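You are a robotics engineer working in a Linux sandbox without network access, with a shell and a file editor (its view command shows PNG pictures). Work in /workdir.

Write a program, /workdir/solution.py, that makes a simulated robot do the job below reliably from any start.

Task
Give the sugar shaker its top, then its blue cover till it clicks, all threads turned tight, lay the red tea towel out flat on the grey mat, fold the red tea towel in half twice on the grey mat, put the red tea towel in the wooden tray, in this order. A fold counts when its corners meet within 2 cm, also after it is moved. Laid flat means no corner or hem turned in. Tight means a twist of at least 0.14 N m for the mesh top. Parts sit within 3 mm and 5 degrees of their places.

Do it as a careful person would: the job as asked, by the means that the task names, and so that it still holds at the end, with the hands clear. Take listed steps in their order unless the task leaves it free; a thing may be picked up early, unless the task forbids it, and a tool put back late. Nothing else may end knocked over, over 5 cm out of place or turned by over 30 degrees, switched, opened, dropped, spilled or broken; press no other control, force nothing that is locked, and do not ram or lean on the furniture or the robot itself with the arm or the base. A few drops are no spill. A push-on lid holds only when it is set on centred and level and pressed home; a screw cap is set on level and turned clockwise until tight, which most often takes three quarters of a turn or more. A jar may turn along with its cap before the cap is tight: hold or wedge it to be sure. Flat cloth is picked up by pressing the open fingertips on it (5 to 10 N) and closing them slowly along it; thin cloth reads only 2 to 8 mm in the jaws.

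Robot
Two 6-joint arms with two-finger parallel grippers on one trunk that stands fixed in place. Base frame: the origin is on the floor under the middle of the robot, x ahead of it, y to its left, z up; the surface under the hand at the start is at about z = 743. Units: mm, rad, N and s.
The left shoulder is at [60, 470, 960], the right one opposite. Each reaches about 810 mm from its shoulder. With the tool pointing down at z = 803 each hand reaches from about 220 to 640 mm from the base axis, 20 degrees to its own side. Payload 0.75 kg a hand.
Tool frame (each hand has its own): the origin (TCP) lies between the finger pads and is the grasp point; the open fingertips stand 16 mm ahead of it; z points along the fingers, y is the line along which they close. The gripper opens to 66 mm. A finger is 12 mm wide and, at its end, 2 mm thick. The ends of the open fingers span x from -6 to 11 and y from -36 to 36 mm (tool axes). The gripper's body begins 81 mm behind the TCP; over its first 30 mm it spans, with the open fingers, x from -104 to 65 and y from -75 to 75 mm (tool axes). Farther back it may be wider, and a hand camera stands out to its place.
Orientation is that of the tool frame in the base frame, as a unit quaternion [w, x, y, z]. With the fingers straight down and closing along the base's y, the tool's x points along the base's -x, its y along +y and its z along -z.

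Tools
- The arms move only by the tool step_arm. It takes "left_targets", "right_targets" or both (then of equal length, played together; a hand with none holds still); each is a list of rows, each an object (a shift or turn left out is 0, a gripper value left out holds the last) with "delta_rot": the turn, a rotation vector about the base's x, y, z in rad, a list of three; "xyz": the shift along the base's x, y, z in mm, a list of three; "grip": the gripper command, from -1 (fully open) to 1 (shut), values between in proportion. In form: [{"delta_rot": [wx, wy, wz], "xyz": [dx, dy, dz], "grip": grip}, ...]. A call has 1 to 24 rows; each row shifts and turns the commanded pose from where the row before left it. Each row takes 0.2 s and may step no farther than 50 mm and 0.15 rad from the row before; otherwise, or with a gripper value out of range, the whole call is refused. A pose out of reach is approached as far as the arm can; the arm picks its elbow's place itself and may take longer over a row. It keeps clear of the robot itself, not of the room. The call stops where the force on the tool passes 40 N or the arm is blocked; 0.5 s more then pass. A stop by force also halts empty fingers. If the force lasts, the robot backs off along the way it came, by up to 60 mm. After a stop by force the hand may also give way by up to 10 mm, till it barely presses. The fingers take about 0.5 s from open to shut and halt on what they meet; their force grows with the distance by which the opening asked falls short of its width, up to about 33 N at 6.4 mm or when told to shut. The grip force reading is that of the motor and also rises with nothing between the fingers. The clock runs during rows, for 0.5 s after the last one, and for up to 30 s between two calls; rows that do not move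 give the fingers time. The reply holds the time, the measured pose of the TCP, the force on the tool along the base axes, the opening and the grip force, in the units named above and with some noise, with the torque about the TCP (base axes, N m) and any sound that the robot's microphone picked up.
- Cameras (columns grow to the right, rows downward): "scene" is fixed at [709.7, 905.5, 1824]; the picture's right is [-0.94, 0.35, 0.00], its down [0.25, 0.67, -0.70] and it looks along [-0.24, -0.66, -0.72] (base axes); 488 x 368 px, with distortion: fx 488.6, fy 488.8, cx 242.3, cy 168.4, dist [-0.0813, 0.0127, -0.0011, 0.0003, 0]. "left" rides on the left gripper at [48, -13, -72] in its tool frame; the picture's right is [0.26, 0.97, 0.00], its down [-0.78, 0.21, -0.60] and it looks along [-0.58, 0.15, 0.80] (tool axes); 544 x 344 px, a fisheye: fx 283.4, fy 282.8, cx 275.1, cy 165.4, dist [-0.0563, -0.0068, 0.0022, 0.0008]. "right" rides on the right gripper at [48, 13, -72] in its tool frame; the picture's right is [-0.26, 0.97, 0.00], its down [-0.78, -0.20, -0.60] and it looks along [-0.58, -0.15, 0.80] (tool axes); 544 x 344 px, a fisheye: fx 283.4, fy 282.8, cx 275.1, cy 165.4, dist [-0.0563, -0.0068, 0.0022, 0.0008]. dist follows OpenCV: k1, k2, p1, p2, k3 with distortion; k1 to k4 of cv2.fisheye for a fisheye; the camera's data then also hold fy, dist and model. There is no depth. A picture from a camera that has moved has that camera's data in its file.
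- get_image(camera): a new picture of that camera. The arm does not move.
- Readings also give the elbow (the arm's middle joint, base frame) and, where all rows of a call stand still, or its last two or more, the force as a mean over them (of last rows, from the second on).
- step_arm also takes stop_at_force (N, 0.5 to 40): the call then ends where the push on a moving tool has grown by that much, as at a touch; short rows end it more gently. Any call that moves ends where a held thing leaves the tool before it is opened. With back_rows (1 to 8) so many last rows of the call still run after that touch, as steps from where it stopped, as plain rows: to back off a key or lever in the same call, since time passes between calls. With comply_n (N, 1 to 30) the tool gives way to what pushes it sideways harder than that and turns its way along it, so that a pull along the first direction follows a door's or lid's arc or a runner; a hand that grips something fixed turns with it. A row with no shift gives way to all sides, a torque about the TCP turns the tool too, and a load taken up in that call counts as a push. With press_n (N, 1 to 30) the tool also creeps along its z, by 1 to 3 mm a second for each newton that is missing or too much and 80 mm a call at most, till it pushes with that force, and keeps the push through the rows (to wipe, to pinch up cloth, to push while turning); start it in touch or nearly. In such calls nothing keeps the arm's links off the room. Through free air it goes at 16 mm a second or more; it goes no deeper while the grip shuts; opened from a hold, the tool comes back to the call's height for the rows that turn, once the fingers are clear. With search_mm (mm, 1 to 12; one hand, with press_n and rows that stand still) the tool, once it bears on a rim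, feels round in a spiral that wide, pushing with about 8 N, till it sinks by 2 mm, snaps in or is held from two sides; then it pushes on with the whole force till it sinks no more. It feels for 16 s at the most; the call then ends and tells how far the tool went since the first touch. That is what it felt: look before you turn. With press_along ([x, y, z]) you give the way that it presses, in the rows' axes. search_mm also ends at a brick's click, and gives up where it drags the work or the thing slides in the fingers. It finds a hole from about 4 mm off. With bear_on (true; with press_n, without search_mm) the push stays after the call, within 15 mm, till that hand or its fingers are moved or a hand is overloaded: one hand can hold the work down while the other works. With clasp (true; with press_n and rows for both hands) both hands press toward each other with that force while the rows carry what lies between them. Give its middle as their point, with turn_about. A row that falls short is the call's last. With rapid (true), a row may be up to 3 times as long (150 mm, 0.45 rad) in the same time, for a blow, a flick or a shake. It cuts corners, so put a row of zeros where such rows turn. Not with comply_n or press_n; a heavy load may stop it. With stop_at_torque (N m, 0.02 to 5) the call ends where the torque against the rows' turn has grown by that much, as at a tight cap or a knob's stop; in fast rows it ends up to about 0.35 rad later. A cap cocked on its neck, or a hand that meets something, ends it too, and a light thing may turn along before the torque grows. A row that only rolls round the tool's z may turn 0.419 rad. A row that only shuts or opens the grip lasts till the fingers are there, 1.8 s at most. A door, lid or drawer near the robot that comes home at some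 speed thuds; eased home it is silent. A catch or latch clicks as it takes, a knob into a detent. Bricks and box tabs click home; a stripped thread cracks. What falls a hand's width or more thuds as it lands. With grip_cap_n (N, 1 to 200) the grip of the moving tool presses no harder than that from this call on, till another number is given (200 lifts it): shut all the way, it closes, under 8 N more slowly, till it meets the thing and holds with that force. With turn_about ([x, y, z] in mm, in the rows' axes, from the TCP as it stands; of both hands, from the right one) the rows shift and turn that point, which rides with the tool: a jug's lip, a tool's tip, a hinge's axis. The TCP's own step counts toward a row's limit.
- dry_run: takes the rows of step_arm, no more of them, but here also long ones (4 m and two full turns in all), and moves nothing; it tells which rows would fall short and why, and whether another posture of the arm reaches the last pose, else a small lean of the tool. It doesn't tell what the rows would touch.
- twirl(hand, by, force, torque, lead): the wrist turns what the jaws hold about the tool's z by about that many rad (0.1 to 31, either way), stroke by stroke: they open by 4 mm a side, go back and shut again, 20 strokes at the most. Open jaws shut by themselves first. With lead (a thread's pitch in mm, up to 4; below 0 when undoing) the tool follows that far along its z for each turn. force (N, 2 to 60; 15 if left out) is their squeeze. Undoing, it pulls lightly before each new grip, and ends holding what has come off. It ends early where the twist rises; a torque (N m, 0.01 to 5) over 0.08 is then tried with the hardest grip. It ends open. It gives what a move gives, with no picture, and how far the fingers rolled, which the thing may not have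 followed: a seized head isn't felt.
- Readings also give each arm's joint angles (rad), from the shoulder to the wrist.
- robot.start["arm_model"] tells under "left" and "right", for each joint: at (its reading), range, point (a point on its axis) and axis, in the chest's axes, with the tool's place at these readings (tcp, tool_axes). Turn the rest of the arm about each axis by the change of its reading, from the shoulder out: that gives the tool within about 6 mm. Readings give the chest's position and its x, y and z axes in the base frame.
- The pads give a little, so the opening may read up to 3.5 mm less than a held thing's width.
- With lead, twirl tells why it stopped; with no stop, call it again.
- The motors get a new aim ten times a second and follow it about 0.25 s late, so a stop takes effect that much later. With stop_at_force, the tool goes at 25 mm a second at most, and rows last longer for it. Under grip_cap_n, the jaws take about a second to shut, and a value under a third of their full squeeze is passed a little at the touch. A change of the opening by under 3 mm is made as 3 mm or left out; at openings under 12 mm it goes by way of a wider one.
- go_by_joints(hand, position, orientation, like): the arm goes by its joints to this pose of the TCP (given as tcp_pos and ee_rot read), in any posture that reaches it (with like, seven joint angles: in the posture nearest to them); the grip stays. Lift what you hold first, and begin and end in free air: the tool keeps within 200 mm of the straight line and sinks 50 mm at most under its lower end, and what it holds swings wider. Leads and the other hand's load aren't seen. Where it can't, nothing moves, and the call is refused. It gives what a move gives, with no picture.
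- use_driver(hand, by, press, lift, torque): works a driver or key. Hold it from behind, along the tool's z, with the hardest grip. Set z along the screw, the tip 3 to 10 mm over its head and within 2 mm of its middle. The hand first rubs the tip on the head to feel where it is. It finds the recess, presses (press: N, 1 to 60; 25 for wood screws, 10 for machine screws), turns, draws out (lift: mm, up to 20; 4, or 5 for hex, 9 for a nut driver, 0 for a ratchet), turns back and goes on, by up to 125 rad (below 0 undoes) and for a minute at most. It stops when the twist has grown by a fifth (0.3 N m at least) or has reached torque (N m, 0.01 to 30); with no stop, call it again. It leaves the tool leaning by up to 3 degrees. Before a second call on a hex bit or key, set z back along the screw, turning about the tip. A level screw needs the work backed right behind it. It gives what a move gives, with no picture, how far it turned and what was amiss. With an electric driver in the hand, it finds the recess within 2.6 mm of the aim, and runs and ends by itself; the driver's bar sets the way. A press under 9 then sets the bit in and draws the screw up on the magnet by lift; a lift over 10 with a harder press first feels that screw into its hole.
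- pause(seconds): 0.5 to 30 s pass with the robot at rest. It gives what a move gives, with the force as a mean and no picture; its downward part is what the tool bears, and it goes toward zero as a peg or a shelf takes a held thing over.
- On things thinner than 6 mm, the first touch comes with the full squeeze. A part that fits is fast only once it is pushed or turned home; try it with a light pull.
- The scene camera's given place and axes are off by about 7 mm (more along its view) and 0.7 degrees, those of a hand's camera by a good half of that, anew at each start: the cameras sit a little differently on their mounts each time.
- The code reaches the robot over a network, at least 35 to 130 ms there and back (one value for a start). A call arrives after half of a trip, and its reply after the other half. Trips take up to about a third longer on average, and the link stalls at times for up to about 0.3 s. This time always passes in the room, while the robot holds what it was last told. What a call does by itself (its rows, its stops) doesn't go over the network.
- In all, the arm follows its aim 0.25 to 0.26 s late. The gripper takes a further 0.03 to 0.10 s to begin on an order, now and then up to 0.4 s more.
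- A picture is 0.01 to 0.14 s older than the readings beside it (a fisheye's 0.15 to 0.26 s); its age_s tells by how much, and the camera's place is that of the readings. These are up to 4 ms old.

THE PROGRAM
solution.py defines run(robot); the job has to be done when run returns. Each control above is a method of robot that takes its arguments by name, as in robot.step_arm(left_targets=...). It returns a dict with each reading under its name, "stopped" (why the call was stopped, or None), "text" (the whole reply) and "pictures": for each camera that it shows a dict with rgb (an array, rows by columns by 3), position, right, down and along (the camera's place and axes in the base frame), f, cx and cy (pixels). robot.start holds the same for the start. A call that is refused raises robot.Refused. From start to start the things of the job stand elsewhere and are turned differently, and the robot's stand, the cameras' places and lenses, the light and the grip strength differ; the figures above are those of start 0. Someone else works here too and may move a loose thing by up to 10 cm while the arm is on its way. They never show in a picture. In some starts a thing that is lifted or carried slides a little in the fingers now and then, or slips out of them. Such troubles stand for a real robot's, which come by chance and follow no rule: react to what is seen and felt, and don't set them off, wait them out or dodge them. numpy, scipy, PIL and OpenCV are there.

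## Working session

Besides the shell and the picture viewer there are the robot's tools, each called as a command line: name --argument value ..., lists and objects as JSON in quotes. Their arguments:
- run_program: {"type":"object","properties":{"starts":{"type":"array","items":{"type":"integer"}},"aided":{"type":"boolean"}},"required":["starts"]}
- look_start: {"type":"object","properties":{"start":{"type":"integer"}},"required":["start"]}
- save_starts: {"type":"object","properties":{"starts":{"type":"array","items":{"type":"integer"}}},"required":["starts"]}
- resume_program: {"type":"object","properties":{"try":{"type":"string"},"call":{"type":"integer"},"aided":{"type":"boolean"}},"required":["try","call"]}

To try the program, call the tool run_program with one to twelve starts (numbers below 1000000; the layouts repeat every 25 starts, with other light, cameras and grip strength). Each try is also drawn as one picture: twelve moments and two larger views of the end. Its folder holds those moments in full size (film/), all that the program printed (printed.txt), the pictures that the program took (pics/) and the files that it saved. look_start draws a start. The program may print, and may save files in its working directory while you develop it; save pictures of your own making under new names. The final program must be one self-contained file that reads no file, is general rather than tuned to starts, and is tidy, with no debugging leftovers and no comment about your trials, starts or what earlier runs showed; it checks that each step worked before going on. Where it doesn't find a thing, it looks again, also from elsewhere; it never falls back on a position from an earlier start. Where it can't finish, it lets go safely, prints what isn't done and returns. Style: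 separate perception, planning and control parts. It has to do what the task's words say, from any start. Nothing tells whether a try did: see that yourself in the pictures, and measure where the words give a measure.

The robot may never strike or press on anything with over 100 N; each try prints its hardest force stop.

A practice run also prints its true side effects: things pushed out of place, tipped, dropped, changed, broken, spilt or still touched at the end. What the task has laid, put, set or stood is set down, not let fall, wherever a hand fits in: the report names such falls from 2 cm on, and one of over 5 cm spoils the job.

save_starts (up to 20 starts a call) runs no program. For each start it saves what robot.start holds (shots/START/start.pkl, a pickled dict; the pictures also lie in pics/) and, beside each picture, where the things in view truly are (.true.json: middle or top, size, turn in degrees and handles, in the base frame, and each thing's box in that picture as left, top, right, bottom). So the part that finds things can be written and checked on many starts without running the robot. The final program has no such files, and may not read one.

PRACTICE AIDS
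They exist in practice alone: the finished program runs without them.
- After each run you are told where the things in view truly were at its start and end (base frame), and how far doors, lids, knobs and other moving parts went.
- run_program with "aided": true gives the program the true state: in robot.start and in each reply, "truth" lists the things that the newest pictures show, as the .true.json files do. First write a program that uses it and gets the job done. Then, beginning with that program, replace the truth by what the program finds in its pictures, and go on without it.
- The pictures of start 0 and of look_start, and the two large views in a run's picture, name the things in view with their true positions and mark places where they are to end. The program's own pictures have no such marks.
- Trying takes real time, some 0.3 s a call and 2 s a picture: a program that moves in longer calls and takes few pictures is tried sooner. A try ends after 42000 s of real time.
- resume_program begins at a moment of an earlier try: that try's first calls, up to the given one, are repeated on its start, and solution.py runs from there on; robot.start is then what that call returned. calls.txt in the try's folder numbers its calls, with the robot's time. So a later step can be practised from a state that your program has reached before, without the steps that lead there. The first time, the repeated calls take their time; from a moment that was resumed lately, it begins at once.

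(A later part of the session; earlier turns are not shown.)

```bash
cd /workdir && cat src/20_cloth_vision.py src/70_spread.py
```

```text
# ======================================================================================
# Perception: the towel
# ======================================================================================

def redness(camera):
    """How far each pixel's hue lies toward the towel's red; about 0 for the table, the mat and the wood."""
    red, green, blue = np.log(cv2.GaussianBlur(camera.rgb, (0, 0), 0.7) + 10.0).transpose(2, 0, 1)
    hue = red + blue - 2 * green
    plain = (np.abs(hue) < 0.09) & (green > np.log(80.0))
    hue = hue - (np.median(hue[plain]) if plain.any() else 0.0)
    return np.where((red > green + 0.05) & (red > np.log(45.0)), hue, 0.0).astype(np.float32)


class ClothMap:
    """The towel's footprint (what all pictures that show a cell show as cloth) and the way its stripes run."""

    STEP = 2.0

    def __init__(self, cameras, z=MAT_Z + 2):
        self.grid = Grid(TABLE_AREA, self.STEP)
        points = np.dstack([self.grid.xy, np.full(self.grid.xy.shape[:2], z)])
        self.seen, bare = np.zeros((2,) + points.shape[:2], bool)
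        stripes = np.zeros(points.shape, np.float32)
        for camera in cameras:
            pixels = camera.project(points)
            valid, hue = camera.sees(pixels), sample(redness(camera), pixels)
            red = cv2.morphologyEx((hue > 0.1).astype(np.uint8), cv2.MORPH_OPEN, disc(1))
            cloth = cv2.morphologyEx(red | ~valid, cv2.MORPH_CLOSE, disc(5))
            self.seen |= valid
            bare |= valid & (cloth == 0)
            slope = np.gradient(cv2.GaussianBlur(hue, (0, 0), 1.0))
            angle, weight = 4 * np.arctan2(slope[1], slope[0]), np.hypot(*slope) * cv2.erode(cloth & valid, disc(3))
            stripes += (np.dstack([np.cos(angle), np.sin(angle), np.ones_like(angle)]) * weight[..., None] ** 2)
        stripes = cv2.GaussianBlur(stripes, (0, 0), 5.0)
        self.stripes = stripes[..., :2] / (stripes[..., 2:] + 1e-6)
        cloth = cv2.morphologyEx((self.seen & ~bare).astype(np.uint8), cv2.MORPH_OPEN, disc(1))
        contours = cv2.findContours(cloth, cv2.RETR_EXTERNAL, cv2.CHAIN_APPROX_NONE)[0]
        contour = max(contours, key=cv2.contourArea, default=np.zeros((0, 1, 2), np.int32))
        self.mask = np.zeros_like(cloth)
        if len(contour):
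            cv2.drawContours(self.mask, [contour], 0, 1, -1)
        self.outline = self.grid.place(contour[:, 0])
        self.area = self.mask.sum() * self.STEP ** 2
        self.depths = cv2.distanceTransform(self.mask, cv2.DIST_L2, 5) * self.STEP

    @property
    def centre(self):
        return self.grid.xy[self.mask > 0].mean(0)

    def depth(self, points):
        """How far inside the footprint these points lie."""
        return sample(self.depths, self.grid.cell(points))

    def squareness(self, points, direction):
        """1 where the stripes run along and across the direction, -1 where they run diagonally to it."""
        angle = 4 * heading(direction)
        return sample(self.stripes, self.grid.cell(points)) @ [np.cos(angle), np.sin(angle)]

    def long_hems(self):
        """Long hems that lie on top, the best first: their two ends and the direction into the cloth."""
        vertices = cv2.approxPolyDP(self.outline.astype(np.float32), 4.0, True)[:, 0].astype(float)
        hems = []
        for start, end in itertools.permutations(vertices, 2):
            along, shortfall = unit(end - start), TOWEL_SIZE[1] - length(end - start)
            inward = np.array([-along[1], along[0]])
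            line = np.linspace(start, end, 21)
            if not -20 < shortfall < 50 or self.depth(line[4:-4] + 20 * inward).min() < 5:
                continue
            square = np.sort(self.squareness(line[3:-3] + 22 * inward, along))[:10].mean()
            free = np.mean(self.depth(line - 12 * inward) < 1)
            score = square + 0.3 * free - abs(shortfall) / 100
            if square > 0.3 and free > 0.2:
                hems.append((score, start, end, inward))
        return [hem[1:] for hem in sorted(hems, key=lambda hem: -hem[0])]

    def rectangle(self):
        """The corners of the tightest rectangle round the footprint, and the outline's widest gap to them."""
        corners = cv2.boxPoints(cv2.minAreaRect(self.outline.astype(np.float32))).astype(float)
        rim = np.vstack([np.linspace(a, b, 30) for a, b in zip(corners, np.roll(corners, 1, 0))])
        return corners, length(rim[:, None] - self.outline).min(1).max()


def lowest_tip(camera, grip):
    """A guess at the lowest point of the towel that hangs from the grip and its width just above, or None."""
    step, across = 1.5, unit(np.cross(grip - camera.position, UP))
    drop, side = np.meshgrid(np.arange(0.0, grip[2] - MAT_Z, step), np.arange(-180.0, 180.0, step), indexing="ij")
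    points = grip + side[..., None] * across - drop[..., None] * UP
    pixels = camera.project(points)
    valid = camera.sees(pixels)
    red = cv2.morphologyEx((valid & (sample(redness(camera), pixels) > 0.1)).astype(np.uint8), cv2.MORPH_OPEN, disc(1))
    count, labels, stats, _ = cv2.connectedComponentsWithStats(cv2.morphologyEx(red, cv2.MORPH_CLOSE, disc(6)))
    if count < 2 or stats[1:, cv2.CC_STAT_AREA].max() < 300:
        return None
    towel = labels == 1 + stats[1:, cv2.CC_STAT_AREA].argmax()
    rows, columns = np.nonzero(towel)
    row, column = rows.max(), int(np.median(columns[rows >= rows.max() - 1]))
    if row + 5 > len(valid) or not valid[row:row + 5, max(column - 4, 0):column + 5].all():
        return None
    _, parts = cv2.connectedComponents(towel[max(row - 17, 0):row + 1].astype(np.uint8))
    own = parts[-1][towel[row]][0]
    return points[row, column], step * np.sum(parts[0] == own)


def meeting_point(eyes, guesses):
    """The point nearest to the lines of sight from the eyes through the guesses."""
    normal, moment = np.zeros((3, 3)), np.zeros(3)
    for eye, guess in zip(eyes, guesses):
        ray = unit(guess - eye)
        weight = (np.eye(3) - 0.999 * np.outer(ray, ray)) / length(guess - eye) ** 2
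        normal, moment = normal + weight, moment + weight @ guess
    return np.linalg.solve(normal, moment)


def sheet_heading(headings, widths):
    """The heading of an upright sheet that looks this wide along these headings."""
    candidates = np.radians(np.arange(0.0, 180.0, 3.0))
    shown = np.abs(np.sin(np.array(headings) - candidates[:, None]))
    return candidates[np.argmax(shown @ widths / length(shown))]

# ======================================================================================
# Planning: handling cloth
# ======================================================================================

PINCH_OPENING = 44.0
PINCH_FORCE = 7.0
THINNEST_GRIP = 0.8


def holds_cloth(arm):
    return THINNEST_GRIP < arm.opening < 25.0


def look_down(rig, hand, target, height, swing=0.0):
    """A picture of a place on the table from above."""
    arm = rig.arms[hand]
    azimuth = arm.bearing(target) + swing
    target = at_height(target, MAT_Z)
    for setback in (0.35, 0.6, 0.9, 1.3):
        eye = target + height * (UP - setback * level_direction(azimuth))
        pose = viewing_pose(rig, hand, eye, target + 0.1 * height * level_direction(azimuth), azimuth)
        if arm.reaches(pose):
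            break
    rig.move({hand: pose}, grip=OPEN, rest=3)
    return rig.look(hand)


def survey(rig):
    """Maps the towel on and round the mat with both hands' cameras."""
    centre = at_height(rig.calibration.mat, MAT_Z)
    goals = {}
    for hand in HANDS:
        pose, side = rig.arms[hand].pose, SIDE[hand]
        goals[hand] = [shifted(pose, UP * max(860 - pose[2, 3], 0)),
                       viewing_pose(rig, hand, centre + [-160, 215 * side, 270], centre + [-90, 20 * side, 0], -0.42 * side)]
    rig.move(goals, grip=OPEN, rest=3)
    return ClothMap([rig.look(hand) for hand in HANDS])


def pinch_pose(arm, point, closing):
    """Both fingertips on the table round a point, closing along a heading; None if out of reach."""
    azimuth = min(closing + np.pi / 2, closing - np.pi / 2, key=lambda angle: abs(wrap(angle - arm.bearing(point))))
    for lean in np.arange(0.0, 0.85, 0.05):
        pose = tip_pose(at_height(point, MAT_Z + 2), tool_pose(np.zeros(3), azimuth, lean))
        if arm.reaches(pose) and arm.reaches(shifted(pose, 60 * UP)):
            return pose
    return None


def pinch_near(cloth, arm, target, closings, margin=6.0):
    """The pinch nearest to the target that has both fingertips well on the cloth."""
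    offsets = np.mgrid[-90:91:2, -90:91:2].reshape(2, -1).T
    choices = []
    for closing in closings:
        pads = np.array(list(itertools.product((-PINCH_OPENING / 2, 0, PINCH_OPENING / 2), (-5, 5))))
        depth = cloth.depth(target[:2] + offsets[:, None] + pads @ turn(closing * UP)[:2, :2].T).min(1)
        cost = length(offsets) + 5 * np.clip(margin - depth, 0, None) + 1000 * (depth < 1)
        choices.append((cost.min(), target[:2] + offsets[cost.argmin()], closing))
    for cost, point, closing in sorted(choices, key=lambda choice: choice[0]):
        pose = pinch_pose(arm, point, closing) if cost < 1000 else None
        if pose is not None:
            return pose
    raise Failure("the towel offers no hold within reach")


def pinch(rig, hand, pose):
    """Presses the open fingertips on the cloth and closes them slowly along it."""
    arm, open_grip = rig.arms[hand], grip_for(PINCH_OPENING)
    rig.move({hand: shifted(pose, 60 * UP)}, grip=open_grip)
    rig.settle({hand: shifted(pose, 20 * UP)}, tolerance=2.5, speed=120.0)
    rig.move({hand: pose}, speed=60.0)
    rig.hold_still([hand], [None] * 4, press_n=PINCH_FORCE)
    rig.hold_still([hand], [None, *np.linspace(open_grip, SHUT, 5)[1:], SHUT], press_n=PINCH_FORCE)
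    if not holds_cloth(arm):
        raise Failure("the fingers closed beside the towel")


def carry_cloth(rig, goals, holding, speed=170.0, **options):
    """A move that fails if one of the holding hands loses the towel."""
    reply = rig.move(goals, speed=speed, **options)
    if not all(holds_cloth(rig.arms[hand]) for hand in holding):
        raise Failure("the towel slipped out of the fingers")
    if reply["stopped"]:
        rig.move({hand: goal[-1] if isinstance(goal, list) else goal for hand, goal in goals.items()}, speed=speed)


def let_go(rig, hands, opening=PINCH_OPENING):
    rig.hold_still(hands, [grip_for(opening)])
    rig.move({hand: rig.arms[hand].leaned(rig.arms[hand].tip + 70 * UP, rig.arms[hand].pose) for hand in hands},
             speed=120.0)


# ======================================================================================
# Planning: spreading the towel
# ======================================================================================

HANG_POINT = np.array([390.0, 0.0, 1310.0])
CATCH_INSET = 20.0


def facing(hand, tip, lean, inward=np.pi / 2):
    """A pose in which the hand points from its own side toward the other hand's."""
    return tip_pose(tip, tool_pose(np.zeros(3), -SIDE[hand] * inward, lean))


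def side_by_side(x, y, z, span, lean):
    return {hand: facing(hand, [x, y + SIDE[hand] * span / 2, z], lean) for hand in HANDS}


def through(*stations):
    return {hand: [station[hand] for station in stations] for hand in stations[0]}


def catch_lowest_corner(rig, holder):
    """Takes the hanging towel's lowest corner edge-on with the free hand; gives its distance from the grip."""
    catcher = other(holder)
    eyes, guesses, widths = [], [], []

    def turns(share):
        return np.radians(10 + 85 * share), np.radians(80 + 40 * share)

    def towel_frame(share):
        return frame(HANG_POINT, turn(-SIDE[holder] * turns(share)[0] * UP))

    def catching(share, tip, setback, lean):
        pose = facing(catcher, carry(towel_frame(share), tip), lean, turns(share)[1])
        return shifted(pose, -setback * unit(at_height(pose[:3, 2], 0)))

    def sight(share, tip, setback, lean):
        carry_cloth(rig, {holder: facing(holder, HANG_POINT, 1.4, turns(share)[0]),
                          catcher: catching(share, tip + 20 * UP, setback, lean)}, [holder], rest=4)
        camera, to_towel = rig.look(catcher, hide_arms=False), inverse(towel_frame(share))
        found = lowest_tip(camera, at_height(carry(towel_frame(share), tip), HANG_POINT[2]))
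        if found is None:
            return tip
        eyes.append(carry(to_towel, camera.position))
        guesses.append(carry(to_towel, found[0]))
        widths.append(found[1] / length(found[0] - camera.position))
        return meeting_point(eyes, guesses)

    rig.hold_still([catcher], [OPEN])
    tip = np.array([0.0, 0.0, -400.0])
    for share in (0.9, 0.5, 0.1):
        tip = sight(share, tip, 170.0, 1.1)
    if len(eyes) < 2:
        raise Failure("the hanging towel's lowest corner was not seen")
    sheet = sheet_heading([heading(tip - eye) for eye in eyes], np.array(widths) * length(tip - np.array(eyes)))
    share = min(np.linspace(0, 1, 21), key=lambda share: abs(np.sin(SIDE[holder] * sum(turns(share)) - sheet)))
    for _ in range(2):
        tip = sight(share, tip, 90.0, 1.3)
        rig.settle({catcher: catching(share, tip + CATCH_INSET * UP, -14.0, 1.3)}, tolerance=4.0, speed=120.0)
        rig.hold_still([catcher], [SHUT])
        if holds_cloth(rig.arms[catcher]):
            return length(tip)
        rig.hold_still([catcher], [OPEN])
    raise Failure("the hanging towel's lowest corner was missed")


def hand_over(rig, holder, span):
    """Leaves the towel to the other hand, which hangs it up."""
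    taker, x = other(holder), HANG_POINT[0]
    carry_cloth(rig, side_by_side(x, 0.0, 1120.0, 0.7 * span, 1.0), [taker])
    rig.hold_still([holder], [OPEN])
    carry_cloth(rig, {holder: facing(holder, [x, SIDE[holder] * 280, 1100], 0.9)}, [taker])
    carry_cloth(rig, {taker: facing(taker, HANG_POINT, 1.4),
                      holder: facing(holder, [x, SIDE[holder] * 280, 1000], 1.0)}, [taker])


def lay_diagonal(rig, span):
    """Stretches the towel between opposite corners and draws it onto the mat, so that all corners show."""
    x, y = rig.calibration.mat[:2]
    carry_cloth(rig, through(side_by_side(HANG_POINT[0], 0.0, 1100.0, 0.7 * span, 1.2),
                             side_by_side(x, y / 2, 1060.0, span, 1.1),
                             side_by_side(x + 110, y, 1000.0, span, 1.0), side_by_side(x + 80, y, 915.0, span, 0.9),
                             side_by_side(x - 90, y, 780.0, span, 0.7), side_by_side(x - 120, y, 760.0, span, 0.7)), HANDS)
    let_go(rig, HANDS, 30.0)


def open_out(rig, place):
    """Picks the heap up, changes hands at its lowest corners and lays it down half open."""
    holder = min(HANDS, key=lambda hand: rig.arms[hand].distance(place))
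    arm = rig.arms[holder]
    retire(rig, [other(holder)])
    heap = ClothMap([look_down(rig, holder, place, 260.0, swing) for swing in (-0.4, 0.4)])
    if heap.area < 5000:
        raise Failure("the towel is not where it was seen")
    end = heap.outline[np.argmax(length(heap.outline - heap.centre))]
    pinch(rig, holder, pinch_near(heap, arm, end, np.radians(np.arange(0, 180, 15)), 10.0))
    carry_cloth(rig, {holder: [arm.leaned(arm.tip + 130 * UP, arm.pose),
                               facing(holder, at_height((arm.tip + HANG_POINT) / 2, 1150.0), 1.0, 1.2),
                               facing(holder, HANG_POINT, 1.4)]}, [holder], grip=SHUT)
    for count in range(4):
        span = catch_lowest_corner(rig, holder)
        if count > 0 and span > TOWEL_SIZE[1]:
            return lay_diagonal(rig, min(span - 10, length(TOWEL_SIZE) - 2 * CATCH_INSET - 12))
        hand_over(rig, holder, span)
        holder = other(holder)
    raise Failure("no two opposite corners of the towel were caught")


def take_hem(rig, cloth, start, end, inward):
    """Pinches both ends of a hem, each after a close look."""
    ends = dict(zip(HANDS, (start, end) if start[1] > end[1] else (end, start)))
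    for hand in HANDS:
        close = ClothMap([look_down(rig, hand, ends[hand], 150.0)])
        pinch(rig, hand, pinch_near(close, rig.arms[hand], ends[hand] + 6 * inward, [heading(end - start)]))


def lay_flat(rig, inward):
    """Lifts the towel by the hem that both hands hold and draws it out over the mat, the same side up."""
    arms, mat = rig.arms, mat_frame(rig.calibration.mat)
    hem = arms["left"].tip - arms["right"].tip
    spin = turn(wrap(heading(mat[:3, 1]) - heading(hem)) * UP)
    axes = {hand: spin @ arms[hand].pose[:3, :3] for hand in HANDS}
    body = np.sign(spin @ at_height(inward, 0) @ mat[:3, 0])
    finish = -20 - body * (TOWEL_SIZE[0] / 2 - 12)

    def station(way, height):
        return {hand: arms[hand].leaned(carry(mat, [finish + body * way, SIDE[hand] * length(hem) / 2, height]),
                                        axes[hand]) for hand in HANDS}

    lifted = {hand: arms[hand].leaned(arms[hand].tip + 60 * UP, arms[hand].pose) for hand in HANDS}
    carry_cloth(rig, through(lifted, station(170, 220), station(220, 330)), HANDS, grip=SHUT, rest=3)
    carry_cloth(rig, through(station(260, 260), station(230, 195), station(40, 25), station(0, 7)), HANDS)
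    let_go(rig, HANDS)


def find_towel(rig):
    """Where the towel lies, roughly."""
    retire(rig, HANDS)
    cloth = ClothMap([rig.look("scene")], MAT_Z + 15)
    if cloth.area < 8000:
        raise Failure("the red towel was not found")
    return cloth.centre


def lies_flat(cloth):
    corners, gap = cloth.rectangle()
    sides = np.sort(length(corners - np.roll(corners, 1, 0)))[[0, 2]]
    return gap < 14 and np.all(np.abs(sides - TOWEL_SIZE) < 14)


def spread_step(rig, cloth):
    for start, end, inward in cloth.long_hems()[:1] if cloth is not None and cloth.area > 40000 else []:
        take_hem(rig, cloth, start, end, inward)
        return lay_flat(rig, inward)
    return open_out(rig, find_towel(rig))
```

```bash
cd /workdir && cat dev/harness.py dev/hooks.py dev/x4.py dev/f3.py dev/g5.py dev/build.sh
```

```text
# ---------------------------------------------------------------- development harness
import pickle, time, traceback, os, sys
np.set_printoptions(precision=1, suppress=True, linewidth=200)
LOOKS = []
LOGF = open('log.txt', 'w')
STATE = {'truth': None, 'calls': 0, 't': 0.0}
def note(*a):
    print(f"[{STATE['calls']} {STATE['t']:.0f}s]", *a, file=LOGF, flush=True)
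def thing(name):
    return [t for t in STATE['truth'] if t['name'] == name][0]
def brief():
    out = []
    for t in STATE['truth'] or []:
        if t['name'] == 'red tea towel':
            out.append(f"towel own {np.array(t['own_corners']).astype(int).tolist()} top {t['top_z']} open {t['lies_open']}")
        elif t['name'] in ('shaker can', 'mesh top', 'blue cover'):
            out.append(f"{t['name'].split()[1]} {np.array(t['centre']).astype(int).tolist()} y{t['yaw']:.0f} t{t['tilt']}")
    return ' | '.join(out)
class Spy:
    def __init__(self, robot):
        self._r = robot; self.start = robot.start; self.Refused = robot.Refused
        STATE['truth'] = robot.start.get('truth')
    def __getattr__(self, name):
        f = getattr(self._r, name)
        def call(**kw):
            t0 = time.time()
            r = f(**kw)
            STATE['calls'] += 1; STATE['t'] = r.get('time_s', STATE['t'])
            if r.get('truth'):
                old = {t['name']: t for t in STATE['truth'] or []}; old.update({t['name']: t for t in r['truth']}); STATE['truth'] = list(old.values())
            if name != 'get_image':
                extra = [l for l in r['text'].split('\n') if not l.startswith(('time_s', 'left_', 'right_', 'chest', 'left joints', 'right joints'))]
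                opts = {k: v for k, v in kw.items() if not k.endswith('targets')}
                hands = [h for h in HANDS if h + '_targets' in kw or kw.get('hand') == h or name == 'pause']
                note('   .', name, opts or '', [len(kw[k]) for k in kw if k.endswith('targets')], f'{time.time()-t0:.1f}s', *[f"{h[0]} p{r[h+'_tcp_pos']} F{r[h+'_wrist_force']} M{r[h+'_moment']} w{r[h+'_grip_width']} g{r[h+'_grasp_force']}" for h in hands if h+'_tcp_pos' in r], *extra, r['stopped'] and 'STOP:' + r['stopped'] or '')
            return r
        return call
def caller():
    f = sys._getframe(2)
    while f.f_code.co_name.startswith('<') or f.f_code.co_name in ('look_down',): f = f.f_back
    return f.f_code.co_name
_look = Rig.look
def _logged_look(self, name, **kw):
    c = _look(self, name, **kw)
    d = copy.copy(c).__dict__.copy(); d['rgb'] = c.rgb.astype(np.uint8); d['clear'] = c.clear > 0.5
    LOOKS.append(dict(name=name, cam=d, truth=STATE['truth'], call=STATE['calls'], tag=STATE.get('tag') or caller(), mat=self.calibration.mat.copy(),
                      poses={h: a.pose for h, a in self.arms.items()}, opening={h: a.opening for h, a in self.arms.items()}))
    note('look', len(LOOKS) - 1, name, LOOKS[-1]['tag'], brief())
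    return c
Rig.look = _logged_look
def snap(rig, tag, *names):
    STATE['tag'] = tag
    out = [rig.look(n) for n in names]
    STATE['tag'] = ''
    return out
def save_cal(rig):
    c = rig.calibration
    pickle.dump(dict(start={k: v for k, v in rig.robot.start.items() if k != 'pictures'} | {'pictures': {k: dict(v) for k, v in rig.robot.start['pictures'].items()}},
                     offsets=c.offsets, mounts=c.mounts, mat=c.mat), open('cal.pkl', 'wb'))
    note('cal', c.mat, c.offsets['left'] * 1000, c.offsets['right'] * 1000, c.mounts['left'][:3], c.mounts['right'][:3])
def resumed(robot, folder):
    d = pickle.load(open(f'/workdir/runs/{folder}/cal.pkl', 'rb'))
    robot.start = d['start']; rig = Rig(robot); c = rig.calibration
    c.offsets, c.mounts, c.mat = d['offsets'], d['mounts'], d['mat']
    rig.pause()
    for a in rig.arms.values():
        _, axes, points = a.chain.links(a.joints)
        a.lead = np.clip(-np.array([0.008, 0.0125, 0.009, 0, 0.02, 0]) * np.r_[np.cross(axes[:3], points[4] - points[:3]) @ a.force / 1000, axes[3:] @ a.moment], -0.025, 0.025)
    save_cal(rig)
    return rig
def run(robot):
    try:
        experiment(Spy(robot))
    except BaseException as e:
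        note(traceback.format_exc()); print('EXC', repr(e)[:200])
    finally:
        pickle.dump(LOOKS, open('looks.pkl', 'wb'))
def variant():
    import re
    return int(re.search(r'start(\d+)', os.getcwd()).group(1))
RIG = []
def to_cal(points):
    m = thing('grey mat'); true = frame(m['top'], turn(np.radians(m['yaw'] + 90) * UP))
    return carry(mat_frame(RIG[-1].calibration.mat) @ inverse(true), points)
_init = Rig.__init__
def _kept(self, robot): _init(self, robot); RIG.append(self)
Rig.__init__ = _kept
def corners():
    return to_cal(np.array(thing('red tea towel')['own_corners'], float))
def hook(name, after=None):
    f = globals()[name]
    def g(*a, **k):
        try:
            r = f(*a, **k)
        except Failure as e:
            note('<', name, 'FAILED', e); raise
        note('<', name, after(r, *a) if after else '')
        return r
    globals()[name] = g
def grips(rig):
    return ' '.join(f"{h[0]}:w{a.opening} tip{a.tip.round(1)}" for h, a in rig.arms.items() if a.opening < 30)
hook('pinch', lambda r, rig, hand, pose: f"{hand} aim {carry(pose, TIP)} lean {np.arccos(-pose[2,2]):.2f} {grips(rig)}")
def _caught(r, rig, holder):
    if STATE['truth']: rig.look('scene'); return f"span {r:.0f} {grips(rig)} d {[length(corners() - a.tip).round().tolist() for a in rig.arms.values()]}"
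    return f"span {r:.0f} {grips(rig)}"
hook('catch_lowest_corner', _caught)
hook('sheet_heading', lambda r, h, w: f"{np.degrees(r):.0f} from {np.degrees(h)} {w}")
hook('lay_diagonal'); hook('lay_flat')
def safe(rig):
    rig.hold_still(HANDS, [OPEN]); retire(rig, HANDS)
def flatten(rig, tries=6):
    cloth = None
    for k in range(tries):
        try:
            spread_step(rig, cloth)
        except Failure as e:
            note('FAIL', e); safe(rig)
        cloth = survey(rig)
        if cloth.area > 3000:
            c, gap = cloth.rectangle(); note('SURVEY', cloth.area, length(c - np.roll(c, 1, 0))[:2], round(gap, 1), 'hems', len(cloth.long_hems()), brief().split('towel')[-1])
            if lies_flat(cloth): return cloth
def run_number():
    import re
    return int(re.search(r'/(\d+)_[^/]*$', os.getcwd()).group(1))
def tell(rig, tag, *cams):
    snap(rig, tag, *(cams or ('scene',)))
    t = thing('red tea towel')
    note('>>', tag, corners().astype(int).tolist(), 'top', t['top_z'], 'open', t['lies_open'], ' '.join(f"{h[0]}:w{a.opening} tip{a.tip.round(1)}" for h, a in rig.arms.items()))
def named_corners():
    c = corners(); m = c.mean(0)
    return {(f, h): int(np.argmax((c - m)[:, 0] * (1 if f == 'far' else -1) + (c - m)[:, 1] * SIDE[h])) for f in ('far', 'near') for h in HANDS}
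def slide_grip(rig, shifts, start, end, count, **options):
    rows = {h: [{"xyz": (np.asarray(s, float) / count + [0, 0, 1e-3]).tolist(), "grip": grip_for(o)} for o in np.linspace(start, end, count + 1)[1:]] for h, s in shifts.items()}
    for h in rows: rows[h] += [{"xyz": [0.0, 0.0, 0.0]}] * 2
    return rig.send(rows, **options)
V = open('/workdir/dev/variant').read().split()
def pinch2(rig, poses, shifts, opening, force=7.0):
    g = grip_for(opening)
    rig.move({h: shifted(p, 60 * UP) for h, p in poses.items()}, grip=g)
    rig.settle({h: shifted(p, 15 * UP) for h, p in poses.items()}, tolerance=2.5, speed=120.0)
    rig.move(poses, speed=60.0)
    rig.hold_still(list(poses), [None] * 3, press_n=force)
    slide_grip(rig, shifts, opening, 0, 10, press_n=force)
    note('closed', [(rig.arms[h].opening, rig.reply[h + '_grasp_force']) for h in poses])
    rig.hold_still(list(poses), [grip_for(8.0), SHUT, None])
    note('capped', [(rig.arms[h].opening, rig.reply[h + '_grasp_force']) for h in poses])
    tell(rig, 'pinched', *poses)
def spread4():
    c = corners(); return max(length(a - b) for a in c for b in c).round(1)
def pairs():
    c = corners(); return (c[0] - c[1]).round().tolist(), (c[3] - c[2]).round().tolist()
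def finger_pose(point, axes, opening):
    s = -np.sign(axes[2, 1]) or 1.0
    return frame(np.asarray(point, float) - axes[:3, :3] @ (TIP + [0, s * opening / 2, 0]), axes[:3, :3])
def cs(): return corners().astype(int).tolist()
def experiment(robot):
    rig = Rig(robot); calibrate(rig); save_cal(rig)
    cloth = flatten(rig, 4)
    print('flat' if cloth is not None else 'not flat')
def experiment(robot):
    rig = resumed(robot, '009_start1'); note('variant', V)
    tell(rig, 'start'); c = corners(); n = named_corners()
    X, Y = np.eye(3)[:2]; arms = rig.arms
    op = float(V[0]); poses = {}
    for h in HANDS:
        far, near = c[n['far', h]], c[n['near', h]]; way = unit(at_height(far - near, 0))
        poses[h] = pinch_pose(arms[h], far - 140 * way - SIDE[h] * 13 * Y, heading(way))
    pinch2(rig, poses, {h: np.zeros(3) for h in HANDS}, op)
    a = {h: arms[h].tip for h in HANDS}; ax = {h: arms[h].pose[:3, :3] for h in HANDS}
    def st(x, z, tilt=0.0):
        return {h: tip_pose([x, a[h][1], MAT_Z + z], turn(-Y * tilt) @ ax[h]) for h in HANDS}
    x0 = np.mean([a[h][0] for h in HANDS])
    rig.move(through(st(x0, 60), st(x0 + 20, 160), st(x0 + 60, 160)), speed=120.0, rest=3); tell(rig, 'top', 'scene', 'left', 'right')
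    rig.move(through(st(500, 120), st(440, 90), st(390, 50, 0.2), st(340, 18, 0.4)), speed=100.0)
    rig.settle(st(320, 8, 0.4), speed=80.0, tolerance=3.0); tell(rig, 'placed', 'left', 'right')
    rig.hold_still(HANDS, [grip_for(14)]); tell(rig, 'opened', 'left', 'right')
    rig.move({h: shifted(arms[h].pose, 70 * UP - 25 * X) for h in HANDS}, speed=80.0, rest=2); tell(rig, 'lifted', 'left', 'right')
    survey(rig); tell(rig, 'end'); c = corners(); note('>> GAPS', [(c[n['far', h]] - c[n['near', h]]).round() for h in HANDS])
def experiment(robot):
    rig = resumed(robot, '009_start1'); note('variant', V)
    tell(rig, 'start'); c = corners()
    X, Y = np.eye(3)[:2]; arms = rig.arms; h = 'right'; arm = arms[h]
    op, force, inset, lift = map(float, V[:4])
    le, ri = c[c[:, 1] > c[:, 1].mean()].mean(0), c[c[:, 1] < c[:, 1].mean()].mean(0); way = unit(at_height(le - ri, 0))
    mid = (le + ri) / 2
    pose = shifted(pinch_pose(arm, mid - inset * X, heading(way)), 2 * UP)
    watch = viewing_pose(rig, 'left', np.array([330, 250, 900.]), np.array([330, -60, 830.]), -1.6)
    rig.move({'left': watch, h: shifted(pose, 40 * UP)}, grip=grip_for(op))
    rig.settle({h: shifted(pose, 12 * UP)}, tolerance=2.0, speed=120.0); tell(rig, 'ridge', h)
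    rig.move({h: pose}, speed=60.0)
    rig.hold_still([h], [None] * 2, press_n=force); z0 = arm.tip[2]
    slide_grip(rig, {h: np.zeros(3)}, op, 0, 10, press_n=force); w = arm.opening
    rig.hold_still([h], [grip_for(w + 4), SHUT, None]); note('closed', w, arm.opening, rig.reply[h + '_grasp_force'])
    tell(rig, 'ridge', h); note('>> pairs', pairs())
    a = arm.tip; ax = arm.pose[:3, :3]
    def st(x, z):
        return {h: arm.leaned([x, mid[1], z0 + z], frame(a, ax))}
    if lift:
        rig.move(st(a[0], lift), speed=60.0, rest=2); tell(rig, 'ridge', h); note('>> pairs', pairs())
    rig.hold_still([h], [grip_for(46)]); tell(rig, 'ridge', h); note('>> pairs', pairs())
    xm = mid[0] - 68
    rig.settle(through(st(xm, max(lift, 8)), st(xm, 5)), speed=60.0); tell(rig, 'ridge', h)
    rig.hold_still([h], [SHUT, None]); note('closed', arm.opening, rig.reply[h + '_grasp_force']); tell(rig, 'ridge', h); note('>> pairs', pairs())
    rig.move(st(xm, 220), speed=120.0, rest=2); tell(rig, 'top', 'left'); note('>> spread', spread4())
    ax = turn(np.pi / 2 * UP) @ arm.pose[:3, :3]; y = -60.0
    def st(x, z, tilt=0.0):
        return {h: arm.leaned([x, y, MAT_Z + z], frame(a, turn(Y * tilt) @ ax))}
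    rig.move(through(st(215, 220), st(215, 90), st(350, 60, 0.3), st(440, 50, 0.4), st(480, 25, 0.5)), speed=130.0)
    rig.settle(st(490, 10, 0.5), speed=80.0, tolerance=4.0)
    p = arm.pose; low = carry(p, TIP + [0, -np.sign(p[2, 1]) * arm.opening / 2, 0])
    q = finger_pose(low, p, 24.0)
    rig.move({h: q}, grip=grip_for(24), speed=40.0, rest=2)
    rig.move({h: [shifted(q, 30 * X + 5 * UP), shifted(q, 20 * X + 80 * UP)]}, speed=80.0, rest=2); tell(rig, 'placed', 'right'); note('>> spread', spread4())
#!/bin/bash
cd /workdir
if [ -z "$1" ]; then cat src/*.py > solution.py; else cat src/[0-8]*.py dev/harness.py $(for n in "$@"; do echo dev/$n.py; done) > solution.py; fi
python3 -c "import ast;ast.parse(open('solution.py').read())" && date
```

View /workdir/start0/pics/000_scene.png

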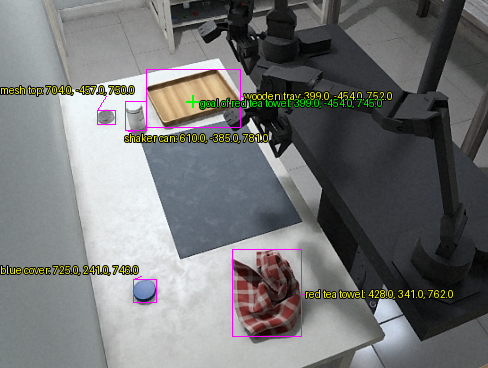

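```bash
cd /workdir && cat shots/0/pics/000_scene.true.json | python3 -c "
import json,sys
d=json.load(sys.stdin)
for t in (d if isinstance(d,list) else d.get('things',d)): print(t)
"; ls runs; cat dev/lib.py dev/z.py dev/sh2.py dev/g.sh dev/last.sh dev/layouts.py
```

```text
{'name': 'shaker can', 'centre': [610.0, -385.0, 781.0], 'size': [54.0, 54.0, 82.0], 'yaw': -101.0, 'tilt': 0, 'foot_top_z': [740.0, 822.0], 'box': [125, 101, 146, 130]}
{'name': 'mesh top', 'centre': [704.0, -457.0, 750.0], 'size': [56.0, 56.0, 21.0], 'yaw': -82.0, 'tilt': 0, 'foot_top_z': [740.0, 761.0], 'box': [97, 110, 115, 124]}
{'name': 'blue cover', 'centre': [725.0, 241.0, 746.0], 'size': [56.0, 56.0, 13.0], 'yaw': -55.0, 'tilt': 0, 'foot_top_z': [740.0, 753.0], 'box': [133, 279, 156, 302]}
{'name': 'red tea towel', 'centre': [428.0, 341.0, 762.0], 'corners': [[376.0, 246.0, 752.0], [496.0, 242.0, 770.0], [521.0, 443.0, 760.0], [427.0, 458.0, 741.0]], 'top_z': 804.0, 'own_corners': [[390.0, 315.0, 742.0], [424.0, 227.0, 741.0], [496.0, 242.0, 770.0], [512.0, 443.0, 741.0]], 'lies_open': 0.26, 'box': [232, 249, 301, 336]}
{'name': 'grey mat', 'top': [443.0, -60.0, 743.0], 'size': [480.0, 350.0], 'yaw': -90.0}
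{'name': 'linen tray', 'top': [399.0, -454.0, 745.0], 'size': [210.0, 270.0], 'yaw': -86.0}
{'name': 'wooden tray', 'centre': [399.0, -454.0, 752.0], 'size': [220.0, 280.0, 25.0], 'yaw': -86.0, 'tilt': 0, 'foot_top_z': [740.0, 765.0], 'box': [146, 69, 240, 127]}
003_start0
004_start0
004_start1
004_start2
005_start12
005_start13
005_start3
005_start4
005_start5
005_start6
006_start0
006_start2
007_start0
007_start1
007_start2
007_start3
007_start4
007_start5
008_start0
008_start1
008_start2
008_start3
008_start4
008_start5
008_start6
008_start7
009_start0
009_start1
009_start2
009_start3
009_start4
009_start5
009_start6
009_start7
010_start1
011_start1
012_start1
013_start1
014_start1
015_start1
016_start1
017_start1
018_start1
019_start1
020_start1
021_start1
022_start1
023_start1
023_start2
023_start3
024_start1
025_start1
025_start2
026_start1
027_start1
import glob,os
_src=''.join(open(f).read() for f in sorted(glob.glob('/workdir/src/[0-8]*.py')))
exec(compile(_src,'lib','exec'))
import pickle,json,time,sys
from mont import mont
np.set_printoptions(precision=2,suppress=True,linewidth=200)
def bgr(a): return np.clip(a[...,::-1],0,255).astype(np.uint8).copy()
def looks(run):
    L=pickle.load(open(f'/workdir/runs/{run}/looks.pkl','rb'))
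    for l in L:
        c=Camera.__new__(Camera); c.__dict__.update(l['cam']); c.rgb=c.rgb.astype(np.float32); c.clear=c.clear.astype(np.float32); l['cam']=c
        l['T']={t['name']:t for t in l['truth'] or []}
        if 'red tea towel' in l['T'] and 'grey mat' in l['T']:
            m=l['T']['grey mat']; true=frame(m['top'],turn(np.radians(m['yaw']+90)*UP)); l['to_cal']=mat_frame(l['mat'])@inverse(true)
            l['corners']=carry(l['to_cal'],np.array(l['T']['red tea towel']['own_corners']))
    return L
def label(im,t):
    cv2.putText(im,t,(4,14),0,0.5,(0,0,0),3); cv2.putText(im,t,(4,14),0,0.5,(0,255,255),1); return im
from lib import *
# z.py cols  run:idx:x0,y0,w,h:scale | run:idx:top:x0,x1,y0,y1:z
ims=[]
for a in sys.argv[2:]:
    p=a.split(':'); L=looks(p[0]); l=L[int(p[1])]
    if p[2]=='top':
        g=Grid(list(map(float,p[3].split(','))),0.6); im=bgr(g.view(l['cam'],float(p[4]))[0])
        for k,u in enumerate(g.cell(l['corners']) if 'corners' in l else []): cv2.circle(im,tuple(u.round().astype(int)),3,(0,255,0),-1); cv2.putText(im,str(k),tuple(u.round().astype(int)+3),0,0.5,(0,255,0),1)
    else:
        x,y,w,h=map(int,p[2].split(',')); im=cv2.resize(bgr(l['cam'].rgb*1.3)[y:y+h,x:x+w],None,fx=float(p[3]),fy=float(p[3]),interpolation=cv2.INTER_CUBIC)
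    ims.append(label(im,a))
mont(ims,'/workdir/view/a.png',int(sys.argv[1]),1.0)
from lib import *
# sh2.py cols scale run:idx,idx ... 
ims=[]
for a in sys.argv[3:]:
    run,sel=a.split(':'); L=looks(run); idx=[]
    for t in sel.split(','):
        if t.lstrip('-').isdigit(): idx.append(int(t)%len(L))
        elif '..' in t: idx+=list(range(int(t.split('..')[0]),min(int(t.split('..')[1])+1,len(L))))
        else: idx+=[i for i,l in enumerate(L) if l['tag']==t]
    for i in idx:
        l=L[i]; im=bgr(l['cam'].rgb)
        if 'corners' in l:
            for k,u in enumerate(l['cam'].project(l['corners'])):
                if abs(u).max()<2000: cv2.circle(im,tuple(u.round().astype(int)),2,(0,255,0),-1); cv2.putText(im,str(k),tuple(u.round().astype(int)+3),0,0.4,(0,255,0),1)
        ims.append(label(im,f"{run[-7:]} {i} {l['name']} {l['tag']} {l['opening'].get(l['name'],'')}"))
mont(ims,'/workdir/view/a.png',int(sys.argv[1]),float(sys.argv[2]))
#!/bin/bash
# g.sh run pattern
cd /workdir; grep -E "${2:->>|closed|capped|Error|STOP|reach|FAIL}" runs/$1/log.txt | sed 's/np.float64//g; s/array//g; s/\.0\b//g' | cut -c1-${3:-260}
#!/bin/bash
# last.sh tags [cols scale]
date; cd /workdir/dev; R=$(ls ../runs | tail -1); echo $R; ./g.sh $R; python3 sh2.py ${2:-4} ${3:-0.7} $R:$1
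import json,pickle,numpy as np,cv2
for s in range(40):
    t=json.load(open(f'shots/{s}/pics/000_scene.true.json'))['things']
    st=pickle.load(open(f'shots/{s}/start.pkl','rb'))
    d={x['name']:x for x in t}
    def g(n):
        if n not in d: return n+' missing'
        x=d[n]; c=x.get('centre',x.get('top'))
        return f"{[int(v) for v in c]} {[int(v) for v in x.get('size',[])]} {x.get('yaw','')}"
    print(s,'can',g('shaker can'),'top',g('mesh top'),'cov',g('blue cover'),'tow',g('red tea towel'),d.get('red tea towel',{}).get('lies_open'),'mat',g('grey mat'),'tray',g('wooden tray'), [n for n in d if n not in ('shaker can','mesh top','blue cover','red tea towel','grey mat','wooden tray','linen tray')])
ims=[cv2.imread(f'shots/{s}/pics/000_scene.png') for s in range(40)]
print(set(i.shape for i in ims))
for k in range(0,36,12):
    cv2.imwrite(f'view/scenes{k}.png',np.vstack([np.hstack(ims[k+r*4:k+r*4+4]) for r in range(3)]))
```

```bash
cd /workdir && python3 - <<'E'
import json,numpy as np
for s in range(25):
    t=json.load(open(f'shots/{s}/pics/000_scene.true.json'))['things']
    d={x['name']:x for x in t}
    def p(n,sh): 
        if n not in d: return n+' missing'
        c=np.array(d[n]['centre'][:2]); return f"{c.astype(int).tolist()} r{np.linalg.norm(c-sh):.0f}"
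    R=np.array([60,-470]);L=np.array([60,470])
    ct=np.linalg.norm(np.array(d['shaker can']['centre'][:2])-d['mesh top']['centre'][:2])
    print(s,'can',p('shaker can',R),'top',p('mesh top',R),f'gap {ct:.0f}','cov',p('blue cover',L),'mat',d['grey mat']['top'][:2],'tray',d['wooden tray']['centre'][:2],d['wooden tray']['yaw'], d['shaker can']['size'],d['mesh top']['size'],d['blue cover']['size'])
E
ls start0/pics; ls runs/003_start0 runs/004_start0; cat dev/a8.py | head -30
```

```text
0 can [610, -385] r557 top [704, -457] r644 gap 118 cov [725, 241] r703 mat [443.0, -60.0] tray [399.0, -454.0] -86.0 [54.0, 54.0, 82.0] [56.0, 56.0, 21.0] [56.0, 56.0, 13.0]
1 can [684, -273] r654 top [651, -395] r596 gap 126 cov [712, 243] r690 mat [443.0, 40.0] tray [411.0, -356.0] -89.0 [54.0, 54.0, 82.0] [56.0, 56.0, 21.0] [56.0, 56.0, 13.0]
2 can [715, -313] r674 top [632, -450] r572 gap 160 cov [704, 202] r698 mat [443.0, -60.0] tray [414.0, -475.0] -89.0 [54.0, 54.0, 82.0] [56.0, 56.0, 21.0] [56.0, 56.0, 13.0]
3 can [628, -389] r574 top [660, -480] r600 gap 96 cov [703, 241] r683 mat [443.0, -60.0] tray [422.0, -446.0] -89.0 [54.0, 54.0, 82.0] [56.0, 56.0, 21.0] [56.0, 56.0, 13.0]
4 can [657, -384] r603 top [618, -460] r558 gap 85 cov [580, 264] r559 mat [443.0, -60.0] tray [414.0, -473.0] -92.0 [54.0, 54.0, 82.0] [56.0, 56.0, 21.0] [56.0, 56.0, 13.0]
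5 can [658, -365] r607 top [626, -483] r566 gap 122 cov [661, 194] r661 mat [443.0, -60.0] tray [414.0, -457.0] -94.0 [54.0, 54.0, 82.0] [56.0, 56.0, 21.0] [56.0, 56.0, 13.0]
6 can [650, -357] r601 top [637, -458] r577 gap 102 cov [563, 267] r542 mat [443.0, -60.0] tray [409.0, -456.0] -93.0 [54.0, 54.0, 82.0] [56.0, 56.0, 21.0] [56.0, 56.0, 13.0]
7 can [717, -346] r669 top [654, -431] r595 gap 106 cov [570, 299] r538 mat [443.0, -60.0] tray [402.0, -469.0] -86.0 [54.0, 54.0, 82.0] [56.0, 56.0, 21.0] [56.0, 56.0, 13.0]
8 can [701, -293] r665 top [611, -383] r558 gap 127 cov [599, 270] r575 mat [443.0, -60.0] tray [403.0, -449.0] -90.0 [54.0, 54.0, 82.0] [56.0, 56.0, 21.0] [56.0, 56.0, 13.0]
9 can [617, -393] r562 top [700, -420] r642 gap 87 cov [665, 281] r634 mat [443.0, -60.0] tray [403.0, -433.0] -90.0 [54.0, 54.0, 82.0] [56.0, 56.0, 21.0] [56.0, 56.0, 13.0]
10 can [689, -367] r637 top [706, -465] r646 gap 99 cov [607, 295] r574 mat [443.0, -60.0] tray [408.0, -473.0] -100.0 [54.0, 54.0, 82.0] [56.0, 56.0, 21.0] [56.0, 56.0, 13.0]
11 can [625, -351] r577 top [605, -514] r547 gap 164 cov [568, 251] r553 mat [443.0, -60.0] tray [408.0, -452.0] -91.0 [54.0, 54.0, 82.0] [56.0, 56.0, 21.0] [56.0, 56.0, 13.0]
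12 can [699, -238] r680 top [630, -412] r573 gap 187 cov [736, 317] r693 mat [443.0, 40.0] tray [407.0, -376.0] -85.0 [54.0, 54.0, 82.0] [56.0, 56.0, 21.0] [56.0, 56.0, 13.0]
13 can [654, -432] r595 top [772, -417] r714 gap 119 cov [660, 257] r637 mat [493.0, -110.0] tray [463.0, -532.0] -91.0 [54.0, 54.0, 82.0] [56.0, 56.0, 21.0] [56.0, 56.0, 13.0]
14 can [638, -397] r583 top [623, -489] r563 gap 93 cov [679, 137] r703 mat [443.0, -60.0] tray [405.0, -459.0] -96.0 [54.0, 54.0, 82.0] [56.0, 56.0, 21.0] [56.0, 56.0, 13.0]
15 can [699, -345] r651 top [674, -456] r614 gap 114 cov [594, 268] r571 mat [443.0, -60.0] tray [419.0, -444.0] -93.0 [54.0, 54.0, 82.0] [56.0, 56.0, 21.0] [56.0, 56.0, 13.0]
16 can [717, -352] r668 top [639, -351] r591 gap 78 cov [575, 277] r550 mat [443.0, -60.0] tray [414.0, -444.0] -85.0 [54.0, 54.0, 82.0] [56.0, 56.0, 21.0] [56.0, 56.0, 13.0]
17 can [686, -259] r661 top [601, -469] r541 gap 227 cov [678, 161] r691 mat [443.0, -60.0] tray [408.0, -430.0] -90.0 [54.0, 54.0, 82.0] [56.0, 56.0, 21.0] [56.0, 56.0, 13.0]
18 can [714, -275] r682 top [622, -385] r568 gap 143 cov [656, 218] r647 mat [443.0, -60.0] tray [409.0, -445.0] -93.0 [54.0, 54.0, 82.0] [56.0, 56.0, 21.0] [56.0, 56.0, 13.0]
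19 can [636, -298] r601 top [736, -350] r687 gap 113 cov [707, 240] r687 mat [443.0, 40.0] tray [423.0, -376.0] -89.0 [54.0, 54.0, 82.0] [56.0, 56.0, 21.0] [56.0, 56.0, 13.0]
20 can [713, -286] r678 top [676, -445] r617 gap 163 cov [566, 233] r559 mat [443.0, -60.0] tray [418.0, -440.0] -91.0 [54.0, 54.0, 82.0] [56.0, 56.0, 21.0] [56.0, 56.0, 13.0]
21 can [643, -390] r588 top [677, -487] r617 gap 103 cov [694, 235] r676 mat [443.0, -60.0] tray [408.0, -450.0] -99.0 [54.0, 54.0, 82.0] [56.0, 56.0, 21.0] [56.0, 56.0, 13.0]
22 can [729, -315] r687 top [608, -394] r553 gap 145 cov [681, 227] r667 mat [443.0, -60.0] tray [409.0, -454.0] -86.0 [54.0, 54.0, 82.0] [56.0, 56.0, 21.0] [56.0, 56.0, 13.0]
000_left.json
000_left.png
000_right.json
000_right.png
000_scene.json
000_scene.png
runs/003_start0:
calls.txt
film
film.png
log.pkl
pics
printed.txt
solution.py

runs/004_start0:
calls.txt
film
film.png
log.pkl
pics
printed.txt
solution.py
from lib import *
np.set_printoptions(precision=1)
ALL=[]
for run in sorted(glob.glob('/workdir/runs/023_*')):
    D,S=pickle.load(open(run+'/D.pkl','rb'))
    for h in HANDS:
        ch=Chain(S['arm_model'][h],np.array(S['chest position'])); R=[]
        for a,b in zip(D[:41],D[1:42]):
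            d=b[h]; q=d['q']; P=ch.pose(q); goal=frame(P[:3,3]+d['cmd'][:3,3]-d['pose'][:3,3], d['cmd'][:3,:3]@d['pose'][:3,:3].T@P[:3,:3])
            e=ch.solve(goal,q)[0]-q; pt=ch.links(q)[2]
            R.append((e,q-a[h]['q'],length((pt[4]-pt[1])[:2])))
        E=np.array([r[0] for r in R]); M=np.array([r[1] for r in R]); rad=np.array([r[2] for r in R]); s=''
        for j in range(6):
            m=np.abs(M[:,j])>0.004; A=np.c_[np.ones(len(E)),np.sign(M[:,j])][m]; c=np.linalg.lstsq(A,E[m,j],rcond=None)[0]; s+=f" j{j}:{c*1000} r{np.std(E[m,j]-A@c)*1000:.1f}"
        print(run[-6:],h[0],s); ALL.append((E,M,rad))
E,M,rad=[np.concatenate(x) for x in zip(*ALL)]
for j in (1,2):
    m=np.abs(M[:,j])>0.004; s=np.sign(M[:,j]); A=np.c_[np.ones(len(E)),rad/1000,s,s*rad/1000][m]; c=np.linalg.lstsq(A,E[m,j],rcond=None)[0]; print(j,c*1000,np.std(E[m,j]-A@c)*1000,rad.mean())Traceback (most recent call last):
  File "<stdin>", line 10, in <module>
KeyError: 'wooden tray'
```

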